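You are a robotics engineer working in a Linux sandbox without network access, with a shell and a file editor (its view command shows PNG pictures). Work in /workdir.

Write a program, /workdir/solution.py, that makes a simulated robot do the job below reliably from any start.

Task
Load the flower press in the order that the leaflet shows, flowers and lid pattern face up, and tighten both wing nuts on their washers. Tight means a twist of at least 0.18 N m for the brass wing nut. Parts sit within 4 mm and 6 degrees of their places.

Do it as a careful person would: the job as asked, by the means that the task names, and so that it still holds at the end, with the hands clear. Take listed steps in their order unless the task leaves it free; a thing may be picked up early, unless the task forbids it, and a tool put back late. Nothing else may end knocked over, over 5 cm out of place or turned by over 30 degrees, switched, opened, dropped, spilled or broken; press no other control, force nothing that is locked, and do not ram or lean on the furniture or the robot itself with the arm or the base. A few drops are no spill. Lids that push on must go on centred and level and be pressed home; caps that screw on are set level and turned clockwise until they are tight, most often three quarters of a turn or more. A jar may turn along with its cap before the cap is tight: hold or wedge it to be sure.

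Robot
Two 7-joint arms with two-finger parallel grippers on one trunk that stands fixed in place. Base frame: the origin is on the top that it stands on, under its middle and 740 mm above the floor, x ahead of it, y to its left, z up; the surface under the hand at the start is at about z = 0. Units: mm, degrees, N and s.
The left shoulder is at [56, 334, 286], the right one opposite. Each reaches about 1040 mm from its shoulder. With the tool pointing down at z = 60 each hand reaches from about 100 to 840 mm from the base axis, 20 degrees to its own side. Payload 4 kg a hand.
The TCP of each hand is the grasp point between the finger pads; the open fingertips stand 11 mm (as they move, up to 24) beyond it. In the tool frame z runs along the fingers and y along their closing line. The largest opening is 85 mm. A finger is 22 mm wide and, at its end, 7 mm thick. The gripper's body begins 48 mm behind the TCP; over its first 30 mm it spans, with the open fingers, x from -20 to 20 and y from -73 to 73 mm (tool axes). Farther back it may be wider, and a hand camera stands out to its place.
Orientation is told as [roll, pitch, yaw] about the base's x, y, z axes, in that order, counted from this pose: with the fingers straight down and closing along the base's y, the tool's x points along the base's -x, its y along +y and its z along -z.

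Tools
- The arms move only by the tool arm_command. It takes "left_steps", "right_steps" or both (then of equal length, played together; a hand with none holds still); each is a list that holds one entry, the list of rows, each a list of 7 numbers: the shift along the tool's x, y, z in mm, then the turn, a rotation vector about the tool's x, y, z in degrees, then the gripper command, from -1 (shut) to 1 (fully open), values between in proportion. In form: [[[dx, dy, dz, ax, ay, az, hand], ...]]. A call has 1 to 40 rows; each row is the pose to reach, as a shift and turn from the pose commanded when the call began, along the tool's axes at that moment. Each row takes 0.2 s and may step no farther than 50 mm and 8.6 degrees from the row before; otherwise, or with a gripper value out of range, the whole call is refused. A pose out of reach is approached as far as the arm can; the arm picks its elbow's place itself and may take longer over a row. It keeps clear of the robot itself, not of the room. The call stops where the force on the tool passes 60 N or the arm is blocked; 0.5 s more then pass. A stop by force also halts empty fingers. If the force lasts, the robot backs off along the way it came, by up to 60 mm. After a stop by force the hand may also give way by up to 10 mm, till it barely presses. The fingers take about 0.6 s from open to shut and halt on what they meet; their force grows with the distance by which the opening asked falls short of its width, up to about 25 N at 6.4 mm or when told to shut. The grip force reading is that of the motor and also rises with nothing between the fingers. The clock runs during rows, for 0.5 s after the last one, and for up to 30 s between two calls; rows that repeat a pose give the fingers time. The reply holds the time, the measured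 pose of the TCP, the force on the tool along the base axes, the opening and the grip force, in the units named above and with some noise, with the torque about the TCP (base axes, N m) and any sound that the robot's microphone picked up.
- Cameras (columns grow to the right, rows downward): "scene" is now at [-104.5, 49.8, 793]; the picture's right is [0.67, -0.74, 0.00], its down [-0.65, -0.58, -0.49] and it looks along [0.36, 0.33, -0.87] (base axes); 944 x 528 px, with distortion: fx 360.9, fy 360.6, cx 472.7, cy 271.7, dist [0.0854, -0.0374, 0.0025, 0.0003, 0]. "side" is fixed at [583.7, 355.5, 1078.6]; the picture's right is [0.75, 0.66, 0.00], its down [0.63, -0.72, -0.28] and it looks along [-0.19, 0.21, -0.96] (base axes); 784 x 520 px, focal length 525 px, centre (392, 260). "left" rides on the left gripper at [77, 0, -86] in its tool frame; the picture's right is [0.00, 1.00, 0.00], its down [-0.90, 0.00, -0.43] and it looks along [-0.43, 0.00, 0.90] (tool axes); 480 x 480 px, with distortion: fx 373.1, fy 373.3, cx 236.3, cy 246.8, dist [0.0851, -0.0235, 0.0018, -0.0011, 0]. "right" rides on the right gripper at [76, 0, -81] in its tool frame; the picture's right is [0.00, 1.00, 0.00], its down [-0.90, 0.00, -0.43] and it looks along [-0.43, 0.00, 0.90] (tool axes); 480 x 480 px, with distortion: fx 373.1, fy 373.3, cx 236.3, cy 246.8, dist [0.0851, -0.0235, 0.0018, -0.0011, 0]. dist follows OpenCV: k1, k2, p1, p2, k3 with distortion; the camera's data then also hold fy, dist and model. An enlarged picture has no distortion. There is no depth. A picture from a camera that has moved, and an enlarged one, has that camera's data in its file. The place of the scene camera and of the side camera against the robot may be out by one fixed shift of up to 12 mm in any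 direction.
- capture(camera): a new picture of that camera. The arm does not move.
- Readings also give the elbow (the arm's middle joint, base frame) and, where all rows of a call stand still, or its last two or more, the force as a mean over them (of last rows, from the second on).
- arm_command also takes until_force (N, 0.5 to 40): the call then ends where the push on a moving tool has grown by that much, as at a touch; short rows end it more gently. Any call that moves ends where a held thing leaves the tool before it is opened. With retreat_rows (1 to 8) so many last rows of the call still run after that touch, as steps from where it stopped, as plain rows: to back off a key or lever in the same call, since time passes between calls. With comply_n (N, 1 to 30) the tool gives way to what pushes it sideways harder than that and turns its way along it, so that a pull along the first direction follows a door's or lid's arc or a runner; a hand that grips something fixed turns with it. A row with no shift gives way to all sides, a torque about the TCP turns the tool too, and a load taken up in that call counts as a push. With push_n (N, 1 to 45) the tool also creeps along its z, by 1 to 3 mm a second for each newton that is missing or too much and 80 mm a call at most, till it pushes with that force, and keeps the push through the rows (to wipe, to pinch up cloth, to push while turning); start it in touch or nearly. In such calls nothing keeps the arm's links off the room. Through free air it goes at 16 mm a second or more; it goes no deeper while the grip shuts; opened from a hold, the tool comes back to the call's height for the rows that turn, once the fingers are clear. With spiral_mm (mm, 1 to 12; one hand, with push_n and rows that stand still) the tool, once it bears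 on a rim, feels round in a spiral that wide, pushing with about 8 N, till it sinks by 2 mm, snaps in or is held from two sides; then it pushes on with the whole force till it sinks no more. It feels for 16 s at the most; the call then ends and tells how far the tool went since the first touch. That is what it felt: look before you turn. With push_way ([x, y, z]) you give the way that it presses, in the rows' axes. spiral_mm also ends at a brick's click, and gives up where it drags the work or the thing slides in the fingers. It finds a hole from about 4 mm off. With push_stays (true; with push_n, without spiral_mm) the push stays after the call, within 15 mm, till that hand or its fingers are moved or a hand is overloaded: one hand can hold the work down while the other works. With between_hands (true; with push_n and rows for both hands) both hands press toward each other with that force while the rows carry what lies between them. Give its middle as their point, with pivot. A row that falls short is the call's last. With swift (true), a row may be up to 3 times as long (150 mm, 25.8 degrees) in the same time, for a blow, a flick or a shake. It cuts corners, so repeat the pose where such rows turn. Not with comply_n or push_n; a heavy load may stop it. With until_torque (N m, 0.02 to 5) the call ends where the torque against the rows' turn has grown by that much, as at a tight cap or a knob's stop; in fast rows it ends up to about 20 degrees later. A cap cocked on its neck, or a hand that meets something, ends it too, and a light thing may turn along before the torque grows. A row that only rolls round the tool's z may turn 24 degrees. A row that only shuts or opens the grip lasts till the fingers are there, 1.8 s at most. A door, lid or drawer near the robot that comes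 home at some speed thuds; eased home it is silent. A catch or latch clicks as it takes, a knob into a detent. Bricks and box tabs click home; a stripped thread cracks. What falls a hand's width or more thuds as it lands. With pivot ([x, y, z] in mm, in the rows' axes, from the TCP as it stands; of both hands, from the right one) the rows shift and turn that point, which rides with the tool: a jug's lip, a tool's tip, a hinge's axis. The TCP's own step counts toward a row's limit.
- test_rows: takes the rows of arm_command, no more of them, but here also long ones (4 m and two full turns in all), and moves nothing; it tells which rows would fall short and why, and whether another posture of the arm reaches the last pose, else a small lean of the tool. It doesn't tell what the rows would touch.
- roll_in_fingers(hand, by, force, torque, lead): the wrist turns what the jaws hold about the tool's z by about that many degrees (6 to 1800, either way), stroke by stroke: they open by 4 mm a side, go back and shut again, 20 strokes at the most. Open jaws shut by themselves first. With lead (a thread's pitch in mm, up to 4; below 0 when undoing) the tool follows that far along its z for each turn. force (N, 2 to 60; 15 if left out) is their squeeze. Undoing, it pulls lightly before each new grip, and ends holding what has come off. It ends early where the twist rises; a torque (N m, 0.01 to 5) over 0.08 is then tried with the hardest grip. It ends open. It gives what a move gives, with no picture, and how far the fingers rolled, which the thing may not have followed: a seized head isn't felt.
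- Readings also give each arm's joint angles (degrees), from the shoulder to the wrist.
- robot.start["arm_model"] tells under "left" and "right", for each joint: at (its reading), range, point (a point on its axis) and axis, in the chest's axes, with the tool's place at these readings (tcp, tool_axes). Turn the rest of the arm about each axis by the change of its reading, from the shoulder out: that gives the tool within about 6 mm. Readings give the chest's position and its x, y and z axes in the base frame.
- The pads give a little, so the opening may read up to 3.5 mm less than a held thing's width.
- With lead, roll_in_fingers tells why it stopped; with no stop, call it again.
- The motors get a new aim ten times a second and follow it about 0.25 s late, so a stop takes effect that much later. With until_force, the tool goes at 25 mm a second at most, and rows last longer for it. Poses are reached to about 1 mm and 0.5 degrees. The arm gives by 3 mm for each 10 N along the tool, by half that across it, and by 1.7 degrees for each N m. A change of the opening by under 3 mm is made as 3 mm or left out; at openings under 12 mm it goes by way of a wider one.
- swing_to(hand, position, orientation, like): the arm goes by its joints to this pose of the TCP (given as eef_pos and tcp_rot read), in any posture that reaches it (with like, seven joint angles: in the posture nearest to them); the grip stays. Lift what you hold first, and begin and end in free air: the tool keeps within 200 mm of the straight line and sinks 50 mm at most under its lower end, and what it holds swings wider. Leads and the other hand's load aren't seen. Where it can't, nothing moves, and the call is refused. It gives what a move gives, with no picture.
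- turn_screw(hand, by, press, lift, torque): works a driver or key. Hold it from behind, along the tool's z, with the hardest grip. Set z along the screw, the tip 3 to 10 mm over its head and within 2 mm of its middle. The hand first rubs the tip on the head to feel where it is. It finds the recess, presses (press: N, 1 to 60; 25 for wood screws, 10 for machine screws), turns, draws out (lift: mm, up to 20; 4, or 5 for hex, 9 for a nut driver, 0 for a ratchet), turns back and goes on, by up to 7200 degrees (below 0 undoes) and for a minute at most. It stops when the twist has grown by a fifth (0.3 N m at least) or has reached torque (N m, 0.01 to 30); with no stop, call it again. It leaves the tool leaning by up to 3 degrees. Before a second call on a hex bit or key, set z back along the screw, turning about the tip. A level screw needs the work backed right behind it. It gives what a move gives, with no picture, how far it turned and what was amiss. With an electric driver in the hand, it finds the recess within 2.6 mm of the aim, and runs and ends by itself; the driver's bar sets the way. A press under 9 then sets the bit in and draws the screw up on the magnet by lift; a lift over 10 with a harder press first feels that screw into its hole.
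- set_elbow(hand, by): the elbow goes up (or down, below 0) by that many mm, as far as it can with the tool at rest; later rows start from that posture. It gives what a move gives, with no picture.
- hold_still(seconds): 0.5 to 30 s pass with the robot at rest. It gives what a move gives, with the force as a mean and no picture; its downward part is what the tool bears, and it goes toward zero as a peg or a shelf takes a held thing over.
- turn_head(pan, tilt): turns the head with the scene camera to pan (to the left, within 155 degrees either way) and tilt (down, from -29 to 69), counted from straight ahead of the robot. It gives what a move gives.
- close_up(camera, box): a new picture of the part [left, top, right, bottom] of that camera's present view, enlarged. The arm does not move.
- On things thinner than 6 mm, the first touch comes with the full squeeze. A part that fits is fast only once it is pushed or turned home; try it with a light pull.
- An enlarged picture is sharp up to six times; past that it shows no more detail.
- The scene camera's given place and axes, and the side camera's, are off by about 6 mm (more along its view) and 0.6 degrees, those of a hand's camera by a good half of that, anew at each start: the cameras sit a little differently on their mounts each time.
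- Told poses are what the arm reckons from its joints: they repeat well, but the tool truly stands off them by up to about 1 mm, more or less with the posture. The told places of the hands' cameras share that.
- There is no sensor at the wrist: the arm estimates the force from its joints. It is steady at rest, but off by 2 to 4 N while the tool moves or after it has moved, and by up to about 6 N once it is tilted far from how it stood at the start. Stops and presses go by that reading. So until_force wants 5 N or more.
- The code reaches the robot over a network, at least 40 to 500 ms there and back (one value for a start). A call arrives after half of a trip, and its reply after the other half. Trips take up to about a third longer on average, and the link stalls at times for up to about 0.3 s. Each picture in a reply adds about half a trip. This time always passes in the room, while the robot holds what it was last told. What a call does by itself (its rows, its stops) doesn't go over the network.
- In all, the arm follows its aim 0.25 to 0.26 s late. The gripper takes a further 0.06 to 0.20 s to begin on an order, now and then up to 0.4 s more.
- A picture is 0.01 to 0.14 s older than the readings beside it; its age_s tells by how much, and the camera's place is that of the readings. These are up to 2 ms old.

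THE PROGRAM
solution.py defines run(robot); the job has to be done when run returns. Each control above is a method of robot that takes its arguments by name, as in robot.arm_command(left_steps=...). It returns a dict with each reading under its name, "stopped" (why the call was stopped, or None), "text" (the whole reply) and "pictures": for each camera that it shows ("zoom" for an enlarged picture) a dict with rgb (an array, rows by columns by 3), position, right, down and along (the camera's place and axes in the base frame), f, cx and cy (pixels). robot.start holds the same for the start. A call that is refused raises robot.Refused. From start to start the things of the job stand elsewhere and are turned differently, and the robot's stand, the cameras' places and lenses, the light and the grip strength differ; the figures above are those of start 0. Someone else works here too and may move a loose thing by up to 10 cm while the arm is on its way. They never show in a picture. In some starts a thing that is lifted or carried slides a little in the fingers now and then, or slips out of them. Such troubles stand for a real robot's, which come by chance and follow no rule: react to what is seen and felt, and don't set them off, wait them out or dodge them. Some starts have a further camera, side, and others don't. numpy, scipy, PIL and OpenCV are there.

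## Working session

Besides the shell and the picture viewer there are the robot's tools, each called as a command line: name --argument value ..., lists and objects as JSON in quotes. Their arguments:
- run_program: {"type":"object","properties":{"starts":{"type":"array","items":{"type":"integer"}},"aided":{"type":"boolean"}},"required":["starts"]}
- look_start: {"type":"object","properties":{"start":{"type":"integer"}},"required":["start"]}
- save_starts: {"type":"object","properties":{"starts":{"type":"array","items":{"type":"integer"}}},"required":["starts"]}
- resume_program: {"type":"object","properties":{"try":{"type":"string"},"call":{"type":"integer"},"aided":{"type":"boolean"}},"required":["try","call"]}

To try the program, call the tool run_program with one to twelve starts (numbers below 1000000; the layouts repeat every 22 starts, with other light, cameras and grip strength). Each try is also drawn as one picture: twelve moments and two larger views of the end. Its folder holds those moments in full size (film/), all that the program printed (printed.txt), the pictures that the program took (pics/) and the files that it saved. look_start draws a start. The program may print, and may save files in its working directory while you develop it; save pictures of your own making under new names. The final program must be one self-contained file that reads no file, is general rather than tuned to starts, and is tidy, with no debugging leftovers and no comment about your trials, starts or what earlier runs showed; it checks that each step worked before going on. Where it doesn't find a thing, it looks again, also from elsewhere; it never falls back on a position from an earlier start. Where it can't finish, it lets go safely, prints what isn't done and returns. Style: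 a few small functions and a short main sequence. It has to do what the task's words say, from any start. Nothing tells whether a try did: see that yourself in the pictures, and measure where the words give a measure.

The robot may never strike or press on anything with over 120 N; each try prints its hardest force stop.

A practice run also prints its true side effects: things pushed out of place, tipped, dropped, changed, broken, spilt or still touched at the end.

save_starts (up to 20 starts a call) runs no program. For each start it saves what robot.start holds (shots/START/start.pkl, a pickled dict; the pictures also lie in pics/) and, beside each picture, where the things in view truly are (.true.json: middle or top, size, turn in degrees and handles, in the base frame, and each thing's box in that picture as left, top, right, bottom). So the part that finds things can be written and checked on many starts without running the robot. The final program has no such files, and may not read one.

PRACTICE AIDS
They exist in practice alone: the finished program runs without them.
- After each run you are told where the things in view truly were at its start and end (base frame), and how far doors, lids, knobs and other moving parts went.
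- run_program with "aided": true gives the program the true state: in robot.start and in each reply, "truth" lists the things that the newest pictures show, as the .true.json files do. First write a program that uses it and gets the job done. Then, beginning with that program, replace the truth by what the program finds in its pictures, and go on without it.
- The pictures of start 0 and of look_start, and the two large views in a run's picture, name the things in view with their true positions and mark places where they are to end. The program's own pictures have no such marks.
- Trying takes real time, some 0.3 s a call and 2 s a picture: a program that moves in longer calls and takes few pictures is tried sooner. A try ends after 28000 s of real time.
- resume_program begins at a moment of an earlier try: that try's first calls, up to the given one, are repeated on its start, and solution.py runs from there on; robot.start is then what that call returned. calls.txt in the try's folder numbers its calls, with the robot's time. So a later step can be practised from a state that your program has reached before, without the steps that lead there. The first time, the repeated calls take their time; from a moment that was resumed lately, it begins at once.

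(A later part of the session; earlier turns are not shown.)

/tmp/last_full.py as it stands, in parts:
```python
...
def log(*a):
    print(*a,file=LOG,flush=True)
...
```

View /workdir/view/a.png

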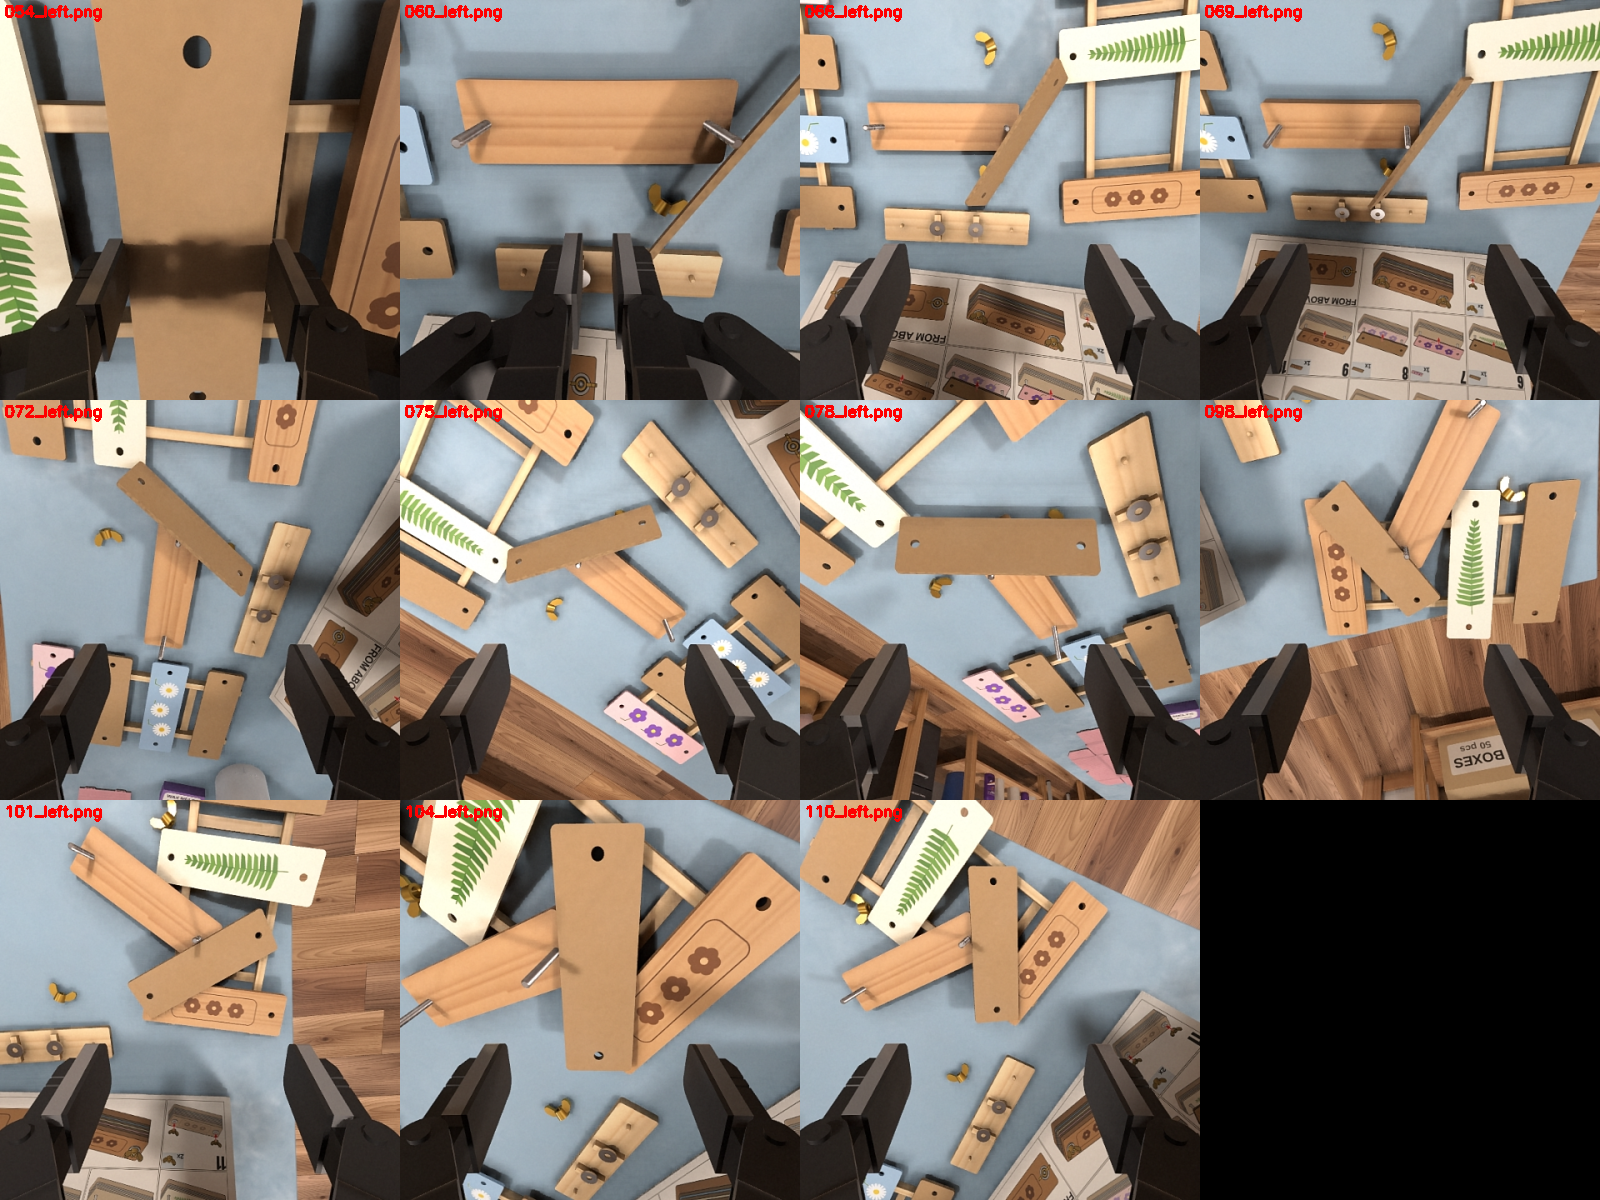

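```bash
cd /workdir; ls -l --time-style=full-iso runs/063_start*/calls.txt old/final_run063.py | awk '{print $7,$9}'; cat dev/faces2.py; python dev/faces2.py 063; python dev/t70.py 063 2>/dev/null; python dev/t92.py 063
```

```text
07:27:08.244443204 old/final_run063.py
00:00:00.000000000 runs/063_start101/calls.txt
00:00:00.000000000 runs/063_start104/calls.txt
00:00:00.000000000 runs/063_start119/calls.txt
00:00:00.000000000 runs/063_start169/calls.txt
00:00:00.000000000 runs/063_start84/calls.txt
00:00:00.000000000 runs/063_start85/calls.txt
00:00:00.000000000 runs/063_start86/calls.txt
00:00:00.000000000 runs/063_start87/calls.txt
00:00:00.000000000 runs/063_start88/calls.txt
00:00:00.000000000 runs/063_start89/calls.txt
00:00:00.000000000 runs/063_start90/calls.txt
00:00:00.000000000 runs/063_start95/calls.txt
"""python dev/faces2.py RUN -> view/b.png: per start, the look at the stack after each release"""
import sys,glob,os,cv2,json,re,numpy as np
sys.path.insert(0,'/workdir/dev'); from mont import mont
ims=[];labs=[]
for run in sorted(glob.glob(f'/workdir/runs/{sys.argv[1]}_start*')):
    if not os.path.exists(run+'/calls.txt'): continue
    fs=sorted((f for f in glob.glob(run+'/pics/*.png') if not os.path.basename(f).startswith('000')),key=lambda f:int(os.path.basename(f).split('_')[0]))
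    t=''.join('z' if 'zoom' in f else 'C' for f in fs)
    picks=[fs[m.start()+4] for m in re.finditer('(?=zCCzCzz)',t)][:9]
    for f in picks+[None]*(9-len(picks)):
        ims.append(cv2.imread(f)[85:255,30:450] if f else np.zeros((170,420,3),np.uint8)); labs.append(run.split('start')[1] if picks and f==picks[0] else '')
mont(ims,9,170,'/workdir/view/b.png',labs)
063_start101 652_zoom rise -0.42 (-0.31) side -0.14  sup 0.94 0.45 0.98 slope 0.52 z 57.9
063_start101 906_zoom rise -0.14 (-0.40) side 0.15  sup 0.95 0.42 0.67 slope 0.51 z 58.8
063_start104 635_zoom rise -0.33 (-0.35) side 0.01  sup 0.95 0.62 1.00 slope 0.52 z 55.1
063_start104 893_zoom rise -0.35 (-0.35) side -0.00  sup 0.91 0.68 1.00 slope 0.51 z 55.3
063_start119 625_zoom rise -0.77 (-0.41) side -0.09  sup 0.94 0.41 0.60 slope 0.53 z 58.4
063_start119 936_zoom rise -0.08 (-0.33) side 0.19  sup 0.96 0.44 0.83 slope 0.54 z 58.4
063_start169 604_zoom rise -0.99 (-0.47) side 0.22  sup 0.93 0.45 0.52 slope 0.52 z 61.3
063_start169 845_zoom rise -0.74 (-0.38) side -0.10  sup 0.94 0.48 0.57 slope 0.56 z 60.5

063_start85 657_zoom rise -0.36 (-0.42) side 0.15  sup 0.96 0.45 0.79 slope 0.52 z 58.4
063_start85 883_zoom rise -0.43 (-0.22) side 0.14  sup 0.95 0.40 0.50 slope 0.54 z 58.7
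063_start86 585_zoom rise -0.31 (-0.32) side -0.02  sup 0.96 0.77 1.00 slope 0.53 z 54.8
063_start86 843_zoom rise -0.34 (-0.36) side 0.01  sup 0.94 0.69 0.98 slope 0.52 z 54.7
063_start87 644_zoom rise -0.51 (-0.31) side -0.17  sup 0.96 0.46 1.00 slope 0.54 z 58.8
063_start87 872_zoom rise 0.06 (-0.33) side 0.09  sup 0.96 0.42 0.86 slope 0.55 z 59.2
063_start88 665_zoom rise -0.37 (-0.34) side 0.02  sup 0.95 0.39 1.00 slope 0.50 z 50.0
063_start88 972_zoom rise -0.39 (-0.37) side -0.02  sup 0.93 0.36 0.98 slope 0.49 z 49.8
063_start89 613_zoom rise -0.49 (-0.14) side 0.18  sup 0.94 0.45 0.50 slope 0.53 z 60.1
063_start89 844_zoom rise -0.85 (-0.50) side -0.13  sup 0.93 0.42 0.50 slope 0.54 z 60.0
063_start90 668_zoom rise -0.60 (-0.31) side 0.02  sup 0.95 0.41 1.00 slope 0.52 z 57.6
063_start90 894_zoom rise -0.33 (-0.36) side 0.05  sup 0.95 0.49 0.98 slope 0.51 z 56.6
063_start95 634_zoom rise -0.25 (-0.26) side -0.00  sup 0.95 0.68 0.98 slope 0.52 z 55.1
063_start95 857_zoom rise -0.27 (-0.30) side 0.01  sup 0.96 0.55 1.00 slope 0.52 z 55.6
063_start101 0.35 0.37
    set@453 press 44.1 -> end@598 press 43.3 turned 2019 (0.94,0.98)
    set@669 press 43.4 -> end@846 press 41.4 turned 2018 (0.95,0.99)
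063_start104 0.37 0.36
    set@657 press 79.6 -> end@837 press 78.6 turned 2039 (0.91,0.99)
063_start119 0.40 0.36
    set@697 press 52.3 -> end@877 press 47.4 turned 2035 (0.96,0.99)
063_start169 0.37 0.39
    set@402 press -2.5 -> end@555 press -11.6 turned 2071 (0.93,1.0)
    set@642 press -11.5 -> end@789 press -11.2 turned 2041 (0.94,0.98)
063_start84 
063_start85 0.38 0.39
    set@451 press -13.4 -> end@599 press -13.1 turned 2040 (0.96,0.99)
    set@671 press -13.1 -> end@819 press -14.1 turned 2040 (0.95,0.99)
063_start86 0.36 0.43
    set@607 press -62.7 -> end@788 press -64.3 turned 2049 (0.94,1.0)
063_start87 0.44 0.40
    set@410 press 14.7 -> end@591 press 12.1 turned 2048 (0.96,1.0)
    set@663 press 12.4 -> end@812 press 11.6 turned 2039 (0.96,1.0)
063_start88 0.38 0.38
    set@698 press -69.4 -> end@911 press -71.9 turned 2048 (0.93,1.0)
063_start89 0.39 0.36
    set@415 press 51.1 -> end@562 press 48.8 turned 2038 (0.94,0.98)
    set@633 press 48.9 -> end@786 press 30.5 turned 2051 (0.93,0.97)
063_start90 0.38 0.35
    set@438 press 0.8 -> end@618 press -1.2 turned 2038 (0.95,0.96)
    set@689 press -1.0 -> end@838 press 0.5 turned 2052 (0.95,0.97)
063_start95 0.24 0.37
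    set@412 press -28.9 -> end@585 press -37.3 turned 1982 (0.95,1.0)
    set@656 press -37.2 -> end@802 press -38.6 turned 2030 (0.96,1.0)
```

View /workdir/view/b.png

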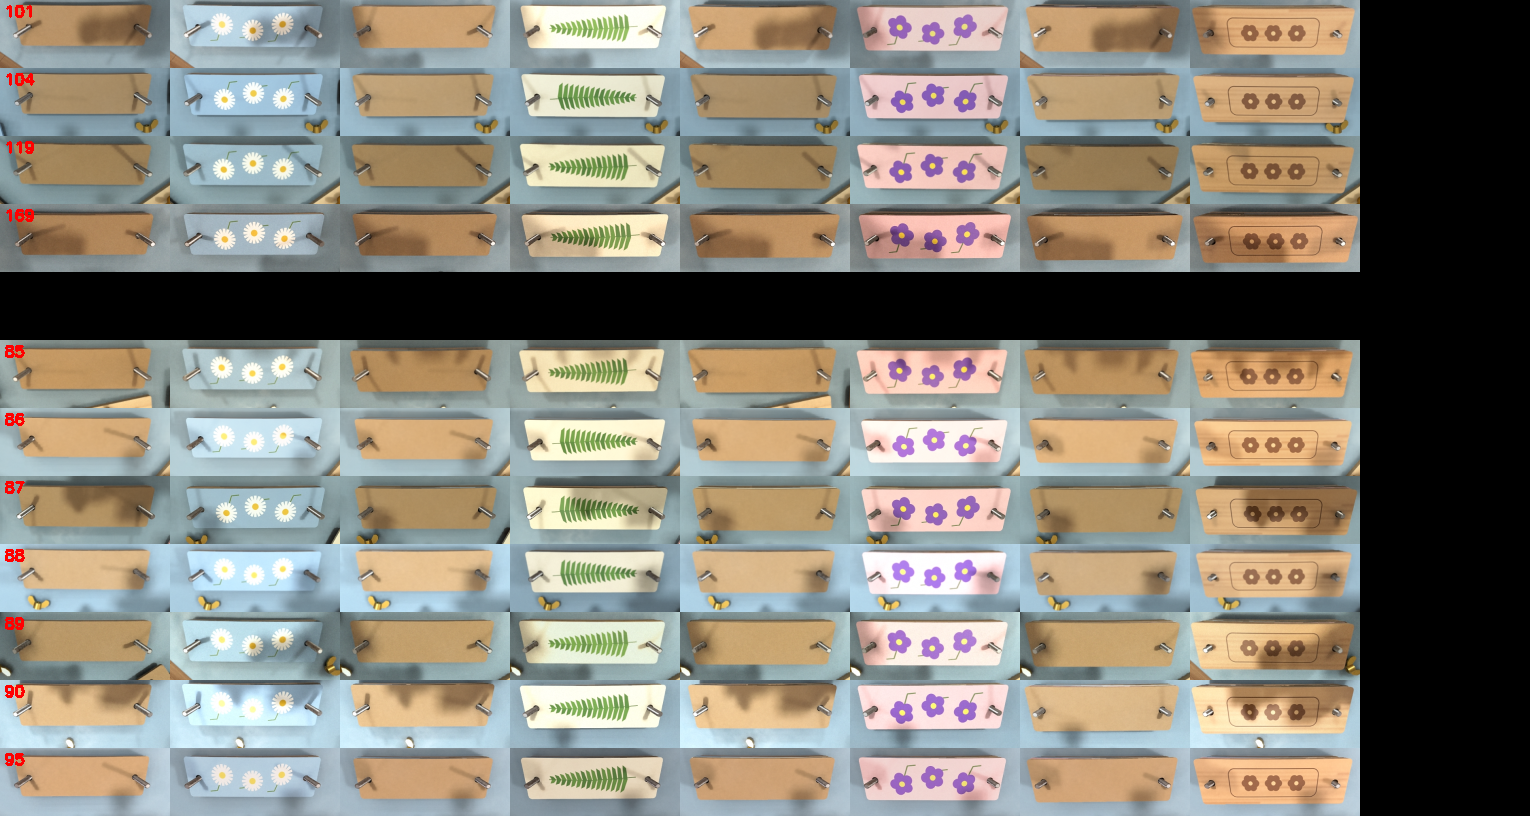

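```bash
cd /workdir
sed -n '525,537p' runs/062_start81/log.txt | cut -c1-170; echo; cat runs/0[456]*/log.txt 2>/dev/null | grep "gripped" | head -3; cat runs/04[3-9]*/log.txt runs/0[56]*/log.txt 2>/dev/null | grep "gripped" | sed 's/.*gap *//' | awk '{print int($1+0.5)}' | sort -n | uniq -c | tr '\n' ';'; echo; cat dev/mk.py; cat dev/x18.py; cat dev/x14.py; cat dev/tw.py
```

```text
twist [30  0  0] 3 79
nut [ 590.09 -712.55    6.4 ] ypr[58.09 31.02 67.3 ] s0.89/1.00
nut [ 590.39 -712.49    6.79] ypr[57.83 30.89 67.24] s0.94/1.00
1721s at grip [ 602.5 -716.6   26.8] [177.8   0.3  -0.2] err [-0.09 -0.31 -0.2 ] gap 38.1 F [-0.6  0.7  1.2] T [-0.08 -0.18  0.01] q [-33  64   8  50  -9  66  38]  
1726s gripped [ 604.  -716.8   29.9] [177.8   0.6  -0.3] err [ 1.41 -0.51  2.9 ] gap 22.8 F [-0.7  0.9  4.3] T [-0.15 -0.06  0.12] q [-33  64   8  50  -9  66  38]  
top [ 616.28 -592.65   52.94] ypr[158.92   0.     0.  ] s0.84/1.00
1737s set down [ 603.3 -581.9   83.5] [-90.    0.5   0.3] err [-0.06 -0.28 -0.24] gap 22.8 F [-1.7  0.4  1.9] T [-0.12 -0.37  0.1 ] q [-31  52 -12  69  10  60 108]  
nut [ 597.72 -595.76   60.01] ypr[145.13  31.83  64.52] s0.93/1.00
nut [ 598.2  -594.8    59.89] ypr[145.34  32.15  64.47] s0.93/1.00
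1761s at grip [ 606.9 -571.3   77.6] [69.4 50.1 -0.3] err [-0.27  0.26 -0.26] gap 44.9 F [-0.5  1.3  0.3] T [ 0.02 -0.24 -0.13] q [   4   65   12   63   38   74 -125]  
1763s gripped [ 607.4 -571.4   78.6] [69.3 50.3 -0.4] err [0.23 0.16 0.74] gap 9.9 F [0.  0.9 2.6] T [-0.07 -0.17 -0.21] q [   4   65   13   63   38   74 -125]  
held [-0.13 -9.17  3.31] ypr[ -0.72  -9.45 -35.55] 0.44 0.34 9.9 26 -20 -25
TROUBLE the part sits badly in the fingers 1764.3 None

68s gripped [645.1 489.5  31.2] [-177.4    0.2    0.3] err [-0.29 -0.22  0.46] gap 54.0 F [1.3 2.  1.4] T [-0.25  0.22 -0.08] q [-19  56  -6  69   6  55   9]  
129s gripped [221.8 499.5  29.6] [178.4 -18.1   0.1] err [-0.14  0.38 -0.01] gap 54.0 F [3.3 3.1 1. ] T [-0.2   0.41  0.03] q [-13  37  27 134 -10  28  48]  
179s gripped [637.9 654.7  30.7] [-177.2    0.    -0.1] err [ 0.15 -0.77  0.32] gap 54.0 F [-0.1 -0.8  2.1] T [ 0.31  0.01 -0.2 ] q [-27  64   7  51  -6  65  30]  
      3 0;      1 3;      3 4;      1 9;      1 10;      1 11;      1 12;      1 13;      6 14;      1 15;      2 16;      1 17;      2 18;      9 19;     79 20;      1 22;      1 23;      1 29;      1 33;    254 34;    456 54;      1 55;
import sys,glob
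src=''.join(open(f).read() for f in sorted(glob.glob('/workdir/src/*.py')))+open('/workdir/dev/dbg.py').read()
if len(sys.argv)>2:
    txt=open(f'/workdir/runs/{sys.argv[2]}/ck_{sys.argv[3]}.txt').read()
    src+='STATE='+txt+'\n'
    import numpy as np
    t=eval(txt)['time']
    calls=[l.split() for l in open(f'/workdir/runs/{sys.argv[2]}/calls.txt') if l[0].isdigit()]
    c=[l for l in calls if l[3]=='hold_still' and abs(float(l[1])-t)<0.6]
    print('resume at',c)
if sys.argv[1]!='-': src+=open(f'/workdir/dev/{sys.argv[1]}.py').read()
open('/workdir/solution.py','w').write(src)
STATES={202.8: {'side': 'left', 'shoulder': [56.0, 333.4, 286.0], 'mount': [1.7392244039927658, 0.8300669283277827, -3.683843519330264, -0.25573948752561265, 0.0859514734458215, -0.07056373408758544], 'camera': [[77.4, -0.7000000000000455, -87.19999999999999], [[0.0008310379090148076, -0.9023423213244111, -0.43101930875874567], [0.9999979390265561, -4.853326107519956e-05, 0.002029676615293935], [-0.0018523818812226645, -0.43102010717760686, 0.9023404212878697]]], 'aim': None, 'aim_gap': 76.0, 'time': 179.7, 'bench': {'press': ('P', [[439.49682874600836, 536.8235586385093, 0.2689412398328841], [[-0.2999171698749065, -0.9539652463345961, 0.0], [0.9539652463345961, -0.2999171698749065, 0.0], [0.0, 0.0, 1.0]]]), 'top': ('V', 20.4), 'deck': ('P', [[433, 407, 8], [[0.984807753012208, 0.17364817766693033, 0], [-0.17364817766693033, 0.984807753012208, 0], [0, 0, 1]]]), 'posts': ('V', {-1: (9, 67.0), 1: (9, 67.0)}), 'held': ('V', None), 'load': ('A', [[-90.0, -29.0, 0.0], [-90.0, -29.0, -4.4], [-90.0, 29.0, 0.0], [-90.0, 29.0, -4.4], [90.0, -29.0, 0.0], [90.0, -29.0, -4.4], [90.0, 29.0, 0.0], [90.0, 29.0, -4.4]]), 'way_back': ('P', [[522.9764737871251, 533.9863019054488, 19.790726842925295], [[-0.3457791577667632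, 0.9383153495755991, -0.0010386553465051068], [0.9383143077237213, 0.3457762953022543, -0.0022390908873104005], [-0.0017418309508477818, -0.0017488161335969061, -0.999996953828895]]]), 'left_at': ('A', [439.4083800099144, 537.0624990943194, 21.278638027922792]), 'slot': ('P', [[179, 503, 12], [[-0.9961946980917455, -0.0871557427476582, 0], [0.0871557427476582, -0.9961946980917455, 0], [0, 0, 1]]])}, 'kind': 'daisy'}, 1056.7: {'side': 'left', 'shoulder': [55.0, 331.29999999999995, 285.8], 'mount': [1.0105842526125917, -2.962501092501873, -3.7857926548837915, -0.03905325493045983, 0.06940177338225939, 0.11220819735769227], 'camera': [[75.89999999999999, 0.3000000000000682, -87.10000000000002], [[0.00042571138381789983, -0.9028234352529201, -0.43001123651357587], [0.9999998762301971, 0.0004950727865851885, -4.9421924249476445e-05], [0.000257506132551405, -0.4300111622516941, 0.9028235342687624]]], 'aim': None, 'aim_gap': 76.0, 'time': 1029.6, 'bench': {'press': ('P', [[432.77842018689824, 472.3066569635627, 0.1881729504053169], [[0.9969720905321976, -0.07776021283316897, 0.0], [0.07776021283316897, 0.9969720905321976, 0.0], [0.0, 0.0, 1.0]]]), 'top': ('V', 35.199999999999996), 'deck': ('P', [[420, 402, 8], [[1.0, -0.0, 0], [0.0, 1.0, 0], [0, 0, 1]]]), 'posts': ('V', {-1: (9, 67.0), 1: (9, 67.0)}), 'held': ('V', None), 'load': ('A', [[-90.0, -29.0, 0.0], [-90.0, -29.0, -4.4], [-90.0, 29.0, 0.0], [-90.0, 29.0, -4.4], [90.0, -29.0, 0.0], [90.0, -29.0, -4.4], [90.0, 29.0, 0.0], [90.0, 29.0, -4.4]]), 'way_back': ('P', [[176.19966476559367, 576.7506906346387, 32.14006727092337], [[0.9777568812961058, 0.0061316094115762615, -0.20965181717346576], [0.0070687627559403755, -0.9999680928094034, 0.0037210154829173583], [-0.2096223119594207, -0.005120227450782815, -0.97776902671318]]]),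 'left_at': ('A', [432.6015238364734, 472.63524942221017, 39.50163629126962]), 'slot': ('P', [[170, 660, 12], [[0.9998476951563913, -0.01745240643728351, 0], [0.01745240643728351, 0.9998476951563913, 0], [0, 0, 1]]])}, 'kind': 'viola'}, 251.9: {'side': 'left', 'shoulder': [55.199999999999996, 332.59999999999997, 285.9], 'mount': [2.27649529947307, 0.48849261327072224, -1.5667866556273735, -0.3411358012942515, -0.06269346142033476, 0.03793879958087523], 'camera': [[77.50040555928956, -0.16473659471671454, -87.20000000000005], [[-0.0004525362511393461, -0.9028231667411265, -0.430011772869611], [0.9999997157676727, -0.0006678810467031657, 0.00034985637270595475], [-0.0006030551512697935, -0.43001149232367264, 0.9028232123699816]]], 'aim': None, 'aim_gap': 76.0, 'time': 211.3, 'bench': {'press': ('P', [[390.95291780853967, 601.8587433256381, 0.23596469138408338], [[0.9856024565035487, -0.16907926464877474, 0.0], [0.16907926464877474, 0.9856024565035487, 0.0], [0.0, 0.0, 1.0]]]), 'top': ('V', 20.4), 'deck': ('P', [[417, 372, 8], [[0.9993908270190958, -0.03489949670250097, 0], [0.03489949670250097, 0.9993908270190958, 0], [0, 0, 1]]]), 'posts': ('V', {-1: (9, 67.0), 1: (9, 67.0)}), 'held': ('V', None), 'load': ('A', [[-90.0, -29.0, 0.0], [-90.0, -29.0, -4.4], [-90.0, 29.0, 0.0], [-90.0, 29.0, -4.4], [90.0, -29.0, 0.0], [90.0, -29.0, -4.4], [90.0, 29.0, 0.0], [90.0, 29.0, -4.4]]), 'way_back': ('P', [[413.8771203880882, 536.2914379376074, 28.71725730515473], [[0.8839268442350647, 0.4531535649175225, -0.11543474625596646], [0.4654323756046449, -0.8764331382466535, 0.12344090862489453], [-0.045233149123793705, -0.16283980098754605, -0.9856151183066744]]]), 'left_at': ('A', [390.6897346123872, 602.6209810350375, 23.715081718510653]), 'slot': ('P', [[197, 476, 12], [[0.9975640502598242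, -0.0697564737441253, 0], [0.0697564737441253, 0.9975640502598242, 0], [0, 0, 1]]])}, 'kind': 'daisy'}, 247.1: {'side': 'right', 'shoulder': [55.5, -332.59999999999997, 285.8], 'mount': [-2.616869069307774, -2.9810044021078035, -0.8026589848644925, 0.34374053423723777, 0.3132594670419595, -0.12983816109028612], 'camera': [[76.75155236655439, -0.05143561959357612, -86.76621787136446], [[0.0018545919459927917, -0.9034926661695433, -0.42859953647497623], [0.9999969028797044, 0.00238697482213799, -0.0007046858858472279], [0.0016597348321619578, -0.4285969021458847, 0.9034942948083503]]], 'aim': None, 'aim_gap': 76.0, 'time': 211.6, 'bench': {'press': ('P', [[564.6769548232622, -549.4183986128407, -0.5398158936412187], [[0.34045357965012446, -0.9402613254321462, 0.0], [0.9402613254321462, 0.34045357965012446, 0.0], [0.0, 0.0, 1.0]]]), 'top': ('V', 20.4), 'deck': ('P', [[449.5, -572, 8], [[0.08715574274765814, 0.9961946980917455, 0], [-0.9961946980917455, 0.08715574274765814, 0], [0, 0, 1]]]), 'posts': ('V', {-1: (9, 67.0), 1: (9, 67.0)}), 'held': ('V', None), 'load': ('A', [[-90.0, -29.0, 0.0], [-90.0, -29.0, -4.4], [-90.0, 29.0, 0.0], [-90.0, 29.0, -4.4], [90.0, -29.0, 0.0], [90.0, -29.0, -4.4], [90.0, 29.0, 0.0], [90.0, 29.0, -4.4]]), 'way_back': ('P', [[639.7501099976168, -564.9640231641334, 28.429000430625667], [[0.5831322867025672, 0.7818200600529686, -0.22071277693828104], [0.7987558710631308, -0.601331920893563, -0.019722559586320763], [-0.14814113084222463, -0.1647947651269003, -0.9751394211801485]]]), 'left_at': ('A', [564.3585891879566, -549.271329486341, 21.67450809027946]), 'slot': ('P', [[536, -344, 12], [[0.0174524064372836, -0.9998476951563913, 0], [0.9998476951563913, 0.0174524064372836, 0], [0, 0, 1]]])}, 'kind': 'daisy'}, 239.8: {'side': 'left', 'shoulder':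 [54.699999999999996, 331.7, 285.9], 'mount': [-3.5134085793128498, -2.16211077068108, 3.5859710899770323, 0.2542866960376077, 0.4926966280325515, 0.09028082968782292], 'camera': [[77.2, 0.10000000000002274, -87.20000000000005], [[0.0011471229974429932, -0.9034949721170723, -0.4285971528930156], [0.9999991139167083, 0.0007469106772467725, 0.00110194838275407], [-0.0006754810336174755, -0.42859803719057143, 0.9034950283436884]]], 'aim': None, 'aim_gap': 76.0, 'time': 201.3, 'bench': {'press': ('P', [[379.8558649844633, 625.9160921090054, -0.23016242727720737], [[0.8883656734830623, -0.45913661384928267, 0.0], [0.45913661384928267, 0.8883656734830623, 0.0], [0.0, 0.0, 1.0]]]), 'top': ('V', 20.4), 'deck': ('P', [[441, 395, 8], [[0.9975640502598242, -0.0697564737441253, 0], [0.0697564737441253, 0.9975640502598242, 0], [0, 0, 1]]]), 'posts': ('V', {-1: (9, 67.0), 1: (9, 67.0)}), 'held': ('V', None), 'load': ('A', [[-90.0, -29.0, 0.0], [-90.0, -29.0, -4.4], [-90.0, 29.0, 0.0], [-90.0, 29.0, -4.4], [90.0, -29.0, 0.0], [90.0, -29.0, -4.4], [90.0, 29.0, 0.0], [90.0, 29.0, -4.4]]), 'way_back': ('P', [[419.5741085017022, 569.5592935531536, 28.80052687333434], [[0.7137187860257341, 0.6975106291351485, -0.06390944153598402], [0.6976448194270178, -0.6997808417560589, 0.15361796586931403], [0.06242756122575648, -0.15422611891204266, -0.9860614097736168]]]), 'left_at': ('A', [379.9258774653, 626.7093506473223, 22.984266342771473]), 'slot': ('P', [[173, 513, 12], [[0.9986295347545738, -0.052335956242943835, 0], [0.052335956242943835, 0.9986295347545738, 0], [0, 0, 1]]])}, 'kind': 'daisy'}, 265.4: {'side': 'left', 'shoulder': [57.7, 334.9, 285.8], 'mount': [0.75637312213749, -0.043710710903473095, 2.402704909883898, -0.03988032191522439, 0.21855795853002555, -0.18614062547933918], 'camera':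 [[76.44734163237831, 0.6000000000000227, -87.53355903504914], [[0.0010896744431299196, -0.9024379693790108, -0.4308184351123985], [0.9999993625724681, 0.0011107760705991142, 0.00020256154296738327], [0.00029574358098601126, -0.4308183812230032, 0.9024386045244992]]], 'aim': None, 'aim_gap': 76.0, 'time': 230.8, 'bench': {'press': ('P', [[364.430327484045, 516.4462915591783, 0.34151001986586493], [[-0.5054244242045395, -0.862870877604239, 0.0], [0.862870877604239, -0.5054244242045395, 0.0], [0.0, 0.0, 0.9999999999999999]]]), 'top': ('V', 20.4), 'deck': ('P', [[416, 380, 8], [[0.9998476951563913, -0.01745240643728351, 0], [0.01745240643728351, 0.9998476951563913, 0], [0, 0, 1]]]), 'posts': ('V', {-1: (9, 67.0), 1: (9, 67.0)}), 'held': ('V', None), 'load': ('A', [[-90.0, -29.0, 0.0], [-90.0, -29.0, -4.4], [-90.0, 29.0, 0.0], [-90.0, 29.0, -4.4], [90.0, -29.0, 0.0], [90.0, -29.0, -4.4], [90.0, 29.0, 0.0], [90.0, 29.0, -4.4]]), 'way_back': ('P', [[431.3924327210346, 565.8402412990926, 27.316466707145512], [[-0.75454662412928, 0.6431254907696874, -0.13057180069737967], [0.6538989696071434, 0.7536292974828066, -0.06677589027701107], [0.05545745722464574, -0.13576628851751177, -0.9891875380029589]]]), 'left_at': ('A', [364.8318494618788, 516.4627064890392, 23.156055839068433]), 'slot': ('P', [[202, 479, 12], [[0.9986295347545738, -0.052335956242943835, 0], [0.052335956242943835, 0.9986295347545738, 0], [0, 0, 1]]])}, 'kind': 'daisy'}}
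def run(robot):
    d=STATES[min(STATES,key=lambda t:abs(t-robot.start['time']))]
    b=resume(robot,d); first=[1]
    def step():
        if first:
            first.pop(); b.left_at=b.press.place+UP*60; b.hand.move(b.hand.aim.lifted_to(140))
        load_layer(b,d['kind'])
    log('DONE' if achieve(b,step,5) else 'FAILED',b.hand.reply['time'])
STATE={'side': 'left', 'shoulder': [55.9, 333.59999999999997, 285.8], 'mount': [0, 0, 0, 0, 0, 0], 'camera': [[76.2, 0.3000000000000682, -87.5], [[-0.0012881698017391044, -0.9030725237115607, -0.4294861552318013], [0.9999985903797606, -0.0007007680332245733, -0.001525831791375637], [0.0010769665982979792, -0.4294875153498604, 0.9030721534304718]]], 'aim': None, 'aim_gap': 45.0, 'bench': {'top': ('V', 52.6), 'press': ('P', [[419, 601, 0], [[-0.32556815445715664, -0.9455185755993168, 0.0], [0.9455185755993168, -0.32556815445715664, 0.0], [0.0, 0.0, 1.0]]])}}
def run(robot):
    b=resume(robot,STATE); hand=b.hand
    hand.move(hand.aim+UP*60)
    b.find_press(); b.posts[-1]=19,75
    print(achieve(b,partial(tighten_nut,b,1),4))
    log('AGAIN on the tight nut')
    print(achieve(b,partial(tighten_nut,b,1),4))
"""twist readings of the firm strokes in dev logs"""
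import sys,glob,re,numpy as np
for f in sorted(sum((glob.glob(f'/workdir/runs/{r}_start*/log.txt') for r in sys.argv[1:]),[])):
    cur=[];out=[]
    for l in open(f):
        m=re.search(r'firm (\d+) \[(.*?)\] (\S+) \[',l)
        if m: cur.append((int(m[1]),float(m[3])))
        elif 'DONE' in l and cur: out.append(cur);cur=[]
    if cur: out.append(cur)
    for c in out:
        s='';prev=999
        z=[t for a,t in c[:5]]
        run=[t for a,t in c if a]
        print(f.split('/')[-2],'zero',' '.join('%3d'%(100*t) for t in z),'| n=%d first3 %3d med %3d |'%(len(run),100*np.mean(run[:3]),100*np.median(run[:-7] or [0])),' '.join('%d'%(100*t) for t in run[-11:]))
```

```bash
cd /workdir; python - <<'EOF'
import re,glob,numpy as np
np.set_printoptions(precision=2,suppress=True,linewidth=220)
for f in sorted(glob.glob('runs/062_start*/log.txt')+glob.glob('runs/049*/log.txt')+glob.glob('runs/050*/log.txt')):
    tw=[];lid=[];idle=None
    for l in open(f):
        if l.startswith('IDLE'): idle=np.array(re.findall(r'-?\d*\.\d*|-?\d+',l[4:]),float); tw=[];lid=[]
        m=re.match(r'\s+firm (\d+) \[(.*?)\] (\S+)',l)
        if m and int(m[1]): tw.append(float(m[3]))
        m=re.match(r'\s+lid (\S+)',l)
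        if m and idle is not None: lid.append(float(m[1]))
        if l.startswith('GAP') and idle is not None and tw:
            base=np.median(np.r_[idle,tw][:-7]); print(f[5:16],'idle %.2f sd %.3f'%(idle.mean(),idle.std()),'n',len(tw),np.array(tw[-16:])-base,'lid',round(sum(lid),1),l.strip()); idle=None
EOF
sed -n '470,590p' runs/063_start95/calls.txt | awk '{printf "%s:%s:%s ",$1,$2,substr($4,1,3)}'
```

```text
049_start44 idle 0.27 sd 0.084 n 43 [-0.09  0.03  0.11  0.07  0.02  0.1  -0.01 -0.02 -0.08  0.04  0.15  0.32  0.31  0.38  0.27  0.5 ] lid -1.9 GAP 0.06 tip 1.00
050_start44 idle 0.24 sd 0.074 n 43 [ 0.13  0.21 -0.02  0.04  0.02 -0.07 -0.12 -0.08  0.01  0.27  0.21  0.22  0.2   0.38  0.34  0.52] lid -1.9 GAP 0.05 tip 0.98
050_start44 idle 0.30 sd 0.062 n 3 [0.35 0.63 0.59] lid -1.1 GAP 0.04 tip 0.98
062_start1/ idle -0.19 sd 0.079 n 23 [-0.01  0.01 -0.01 -0.07 -0.04 -0.01 -0.02  0.09 -0.07 -0.04  0.05  0.27  0.43  0.34  0.32  0.36] lid -1.2 GAP 0.10 tip 1.00
062_start11 idle 0.04 sd 0.057 n 26 [ 0.05  0.09 -0.08  0.03 -0.09  0.   -0.04  0.09  0.17  0.16  0.23  0.25  0.39  0.39  0.36  0.57] lid -1.9 GAP 0.10 tip 1.00
062_start12 idle -0.02 sd 0.055 n 41 [ 0.14  0.08  0.02  0.04  0.01  0.    0.07 -0.03 -0.05  0.08  0.14  0.23  0.43  0.27  0.34  0.51] lid -0.8 GAP 0.10 tip 1.00
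062_start17 idle -0.18 sd 0.083 n 44 [-0.02  0.18 -0.13  0.04 -0.07 -0.02  0.15 -0.04  0.26  0.16  0.27  0.21  0.21  0.45  0.42  0.57] lid -1.8 GAP 0.07 tip 1.00
062_start2/ idle 0.08 sd 0.053 n 43 [-0.04 -0.06 -0.2  -0.27 -0.11 -0.01  0.    0.08  0.28  0.23  0.25  0.2   0.27  0.34  0.42  0.44] lid -0.7 GAP 0.06 tip 1.00
062_start21 idle -0.16 sd 0.079 n 41 [-0.04  0.05 -0.1   0.03  0.05 -0.01  0.11  0.08  0.05  0.04  0.16  0.21  0.25  0.51  0.41  0.42] lid -2.0 GAP 0.11 tip 1.00
062_start38 idle 0.11 sd 0.056 n 64 [-0.05  0.16  0.06 -0.08  0.11 -0.08  0.1   0.2   0.19  0.24  0.22  0.43  0.31  0.33  0.27  0.33] lid -22.7 GAP -0.01 tip 1.00
062_start81 idle 0.00 sd 0.079 n 63 [-0.08  0.03  0.07 -0.01  0.08  0.18  0.05  0.14  0.08  0.18  0.35  0.18  0.26  0.26  0.48  0.53] lid -1.8 GAP 0.04 tip 0.90
470:606.2:arm 471:607.4:arm 472:607.4:cap 473:610.5:arm 474:611.6:arm 475:614.8:arm 476:615.8:arm 477:616.9:arm 478:617.0:cap 479:620.0:arm 480:621.2:arm 481:622.4:arm 482:623.5:arm 483:624.7:arm 484:625.8:arm 485:627.0:arm 486:628.1:arm 487:629.3:arm 488:630.4:arm 489:631.6:arm 490:632.7:arm 491:633.9:arm 492:636.6:arm 493:636.7:cap 494:637.9:arm 495:639.3:arm 496:640.4:arm 497:641.4:arm 498:642.3:arm 499:643.2:arm 500:644.4:arm 501:645.5:arm 502:645.6:cap 503:646.8:arm 504:648.0:arm 505:648.0:cap 506:649.3:arm 507:650.4:arm 508:650.5:cap 509:651.7:arm 510:652.8:arm 511:652.9:cap 512:654.1:arm 513:655.3:arm 514:655.3:cap 515:656.5:arm 516:657.7:arm 517:657.7:cap 518:659.1:arm 519:660.3:arm 520:660.4:cap 521:661.7:arm 522:662.8:arm 523:662.9:cap 524:664.4:arm 525:665.5:arm 526:665.6:cap 527:666.8:arm 528:668.3:arm 529:669.3:arm 530:672.8:arm 531:672.8:cap 532:674.0:arm 533:675.4:arm 534:676.5:arm 535:677.5:arm 536:678.5:arm 537:679.4:arm 538:680.5:arm 539:681.7:arm 540:681.8:cap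 541:683.0:arm 542:684.1:arm 543:684.2:cap 544:685.4:arm 545:686.6:arm 546:686.6:cap 547:687.9:arm 548:689.0:arm 549:689.1:cap 550:690.3:arm 551:691.5:arm 552:691.5:cap 553:692.7:arm 554:693.9:arm 555:694.0:cap 556:695.2:arm 557:696.3:arm 558:696.4:cap 559:697.6:arm 560:698.8:arm 561:698.8:cap 562:700.1:arm 563:701.2:arm 564:701.3:cap 565:702.5:arm 566:704.1:arm 567:705.2:arm 568:708.8:arm 569:708.8:cap 570:710.2:arm 571:711.6:arm 572:712.7:arm 573:713.7:arm 574:714.6:arm 575:715.6:arm 576:716.7:arm 577:717.9:arm 578:717.9:cap 579:719.2:arm 580:720.8:arm 581:721.9:arm 582:723.7:arm 583:726.0:set 584:726.1:cap 585:726.5:clo 586:728.4:cap 587:728.5:clo 588:732.8:arm 589:732.8:cap 590:733.9:clo 
```

```bash
cd /workdir; cat dev/dbg.py; python dev/tw.py 062 | cut -c1-140; cat dev/t92.py
```

```text
import pickle as _pk
np.set_printoptions(precision=2,suppress=True,linewidth=200)
_N=[0]
def save(view,name,**extra):
    _N[0]+=1
    d={k:v for k,v in view.__dict__.items() if k not in('colour','clear')}
    d.update(tool=(view.tool.place,view.tool.axes),told=(view.told.place,view.told.axes),**extra)
    _pk.dump(d,open(f'v{_N[0]:03d}_{name}.pkl','wb'))
LOG=open('log.txt','w')
def log(*a):
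    print(*a,file=LOG,flush=True)
def ps(p): return f'{p.place} ypr{angles_of(p.axes@DOWNWARD)} s{p.support:.2f}/{p.seen:.2f}'
def say(h,tag):
    log(f"{h.reply['time']:.0f}s",tag,h.now.place,angles_of(h.now.axes).round(1),'err',h.now.place-h.aim.place,'gap',h.gap,'F',h.force,'T',h.torque,'q',h.joints.round().astype(int),(h.reply["stopped"] or "")[:100],"OOR"*("out of reach" in h.reply["text"]))
def _pl(p): return None if p is None else [p.place.tolist(),np.asarray(p.axes).tolist()]
def _up(p): return None if p is None else Pose(p[0],np.array(p[1]))
def ck(b,name):
    h=b.hand
    d=dict(side=h.side,shoulder=h.shoulder.tolist(),mount=h.mount.tolist(),camera=_pl(h.camera),aim=_pl(h.aim),aim_gap=h.aim_gap,time=h.reply['time'],bench={})
    for k,v in b.__dict__.items():
        if isinstance(v,Pose): d['bench'][k]=('P',_pl(v))
        elif isinstance(v,(set,dict)): d['bench'][k]=('V',v)
        elif isinstance(v,np.ndarray): d['bench'][k]=('A',v.tolist())
        elif isinstance(v,(int,float,str,type(None))): d['bench'][k]=('V',float(v) if isinstance(v,float) else v)
    h.note(h.robot.hold_still(seconds=0.5))
    d['time']=h.reply['time']
    open(f'ck_{name}.txt','w').write(repr(d))
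def resume(robot,d):
    h=Hand.__new__(Hand);h.robot=robot;h.side=d['side'];h.sign=1 if h.side=='left' else -1
    h.shoulder=np.array(d['shoulder']);h.burden=np.zeros((1,3));h.mount=np.array(d['mount']);h.camera=_up(d['camera'])
    h.note(robot.hold_still(seconds=0.5));h.aim=_up(d['aim']) or h.now;h.aim_gap=d['aim_gap']
    b=Bench(h)
    for k,(t,v) in d['bench'].items(): setattr(b,k,_up(v) if t=='P' else np.array(v) if t=='A' else v)
    return b
062_start1 zero -10 -15 -15 -15 -16 | n=23 first3  -6 med -19 | -21 -22 -11 -26 -24 -14 7 23 15 12 17
062_start11 zero  -3  -3  -7  -7  -4 | n=26 first3   8 med   5 | 5 1 14 22 21 28 30 44 44 41 62
062_start12 zero -16 -14 -14 -15 -14 | n=41 first3   9 med   6 | 4 11 1 -1 12 17 26 47 30 38 54
062_start17 zero  -6  -7 -10 -10  -9 | n=44 first3 -20 med -16 | -19 -2 -21 9 -1 10 4 4 28 25 40
062_start2 zero  25  25  25  24  23 | n=43 first3   3 med  -1 | 3 4 12 31 26 28 24 30 38 45 48
062_start21 zero -16 -18 -19 -19 -16 | n=41 first3  -8 med  -8 | -12 0 -3 -6 -7 5 10 14 40 30 31
062_start38 zero   6   5   6   2   2 | n=64 first3   7 med   9 | 2 20 30 28 34 32 53 41 43 37 43
062_start81 zero  10  13  21  22  23 | n=63 first3   0 med   4 | 20 7 16 10 20 38 20 28 28 51 55
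exec(open('/workdir/dev/t70.py').read().split("if __name__")[0])
import warnings; warnings.simplefilter('ignore')
from multiprocessing import Pool
def job(run):
    calls=[l.split() for l in open(f'/workdir/runs/{run}/calls.txt') if l[0].isdigit() and l.split()[3]!='hold_still']
    t=''.join({'arm_command':'a','capture':'C','close_up':'z','set_elbow':'e','swing_to':'s'}[c[3]] for c in calls)
    fs=sorted((f for f in glob.glob(f'/workdir/runs/{run}/pics/*.png') if not os.path.basename(f).startswith('000')),key=lambda f:int(os.path.basename(f).split('_')[0]))
    idx=np.cumsum([c in 'Cz' for c in t]); idx=idx-idx[-1]+len(fs)-1
    nm=lambda i:os.path.basename(fs[idx[i]])[:-4]
    starts=[m.start()+1 for m in re.finditer(r'(?=zaae?a?a?Czaaaaaaa?Caaaaa?C)',t) if m.start()>len(t)/2]
    ends=[m.end() for m in re.finditer(r'(Caa|Caaaaaaaa)Ca{4,7}e?a?Cz',t) if m.start()>len(t)/2]
    out=[]
    for i,kind in sorted([(i,'set') for i in starts]+[(i,'end') for i in ends]):
        v,z=pic(run,nm(i-2),45,d0),pic(run,nm(i-1),45,d0)
        guess=z.slid(z.eye+z.axes@np.append((np.array(z.rgb.shape[:2])/2-z.centre)/z.focal,1),66)
        nut=nut_in(z,guess,6)
        yaw=angles_of(v.tool.axes)[0]+90
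        mid=v.tool.at([30,0,80]); mid[2]=52.6
        lid=locate(v,LID,[Pose(mid,spin(yaw+k)) for k in range(-20,21,2)],40,1.0,(2,2,3,0,0,2))
        out.append((kind,calls[i-1][0],round(wrap(nut.yaw-lid.yaw,180)),round(wrap(lid.yaw,180),1),round(nut.support,2),round(lid.support,2)))
    s=run+' '+' '.join(l.split()[-3] for l in open(f'/workdir/runs/{run}/printed.txt') if 'tight at' in l)
    last=None
    for o in out:
        if o[0]=='set': last=o; s+=f'\n    set@{o[1]} press {o[3]}'
        elif last: s+=f' -> end@{o[1]} press {o[3]} turned {(last[2]-o[2]-2050+90)%180+2050-90} ({o[4]},{o[5]})'
    return s
if __name__=='__main__':
    runs=[os.path.basename(r) for p in sys.argv[1:] for r in sorted(glob.glob(f'/workdir/runs/{p}_start*')) if os.path.exists(r+'/calls.txt')]
    with Pool(8) as p:
        for o in p.imap(job,runs): print(o)
```

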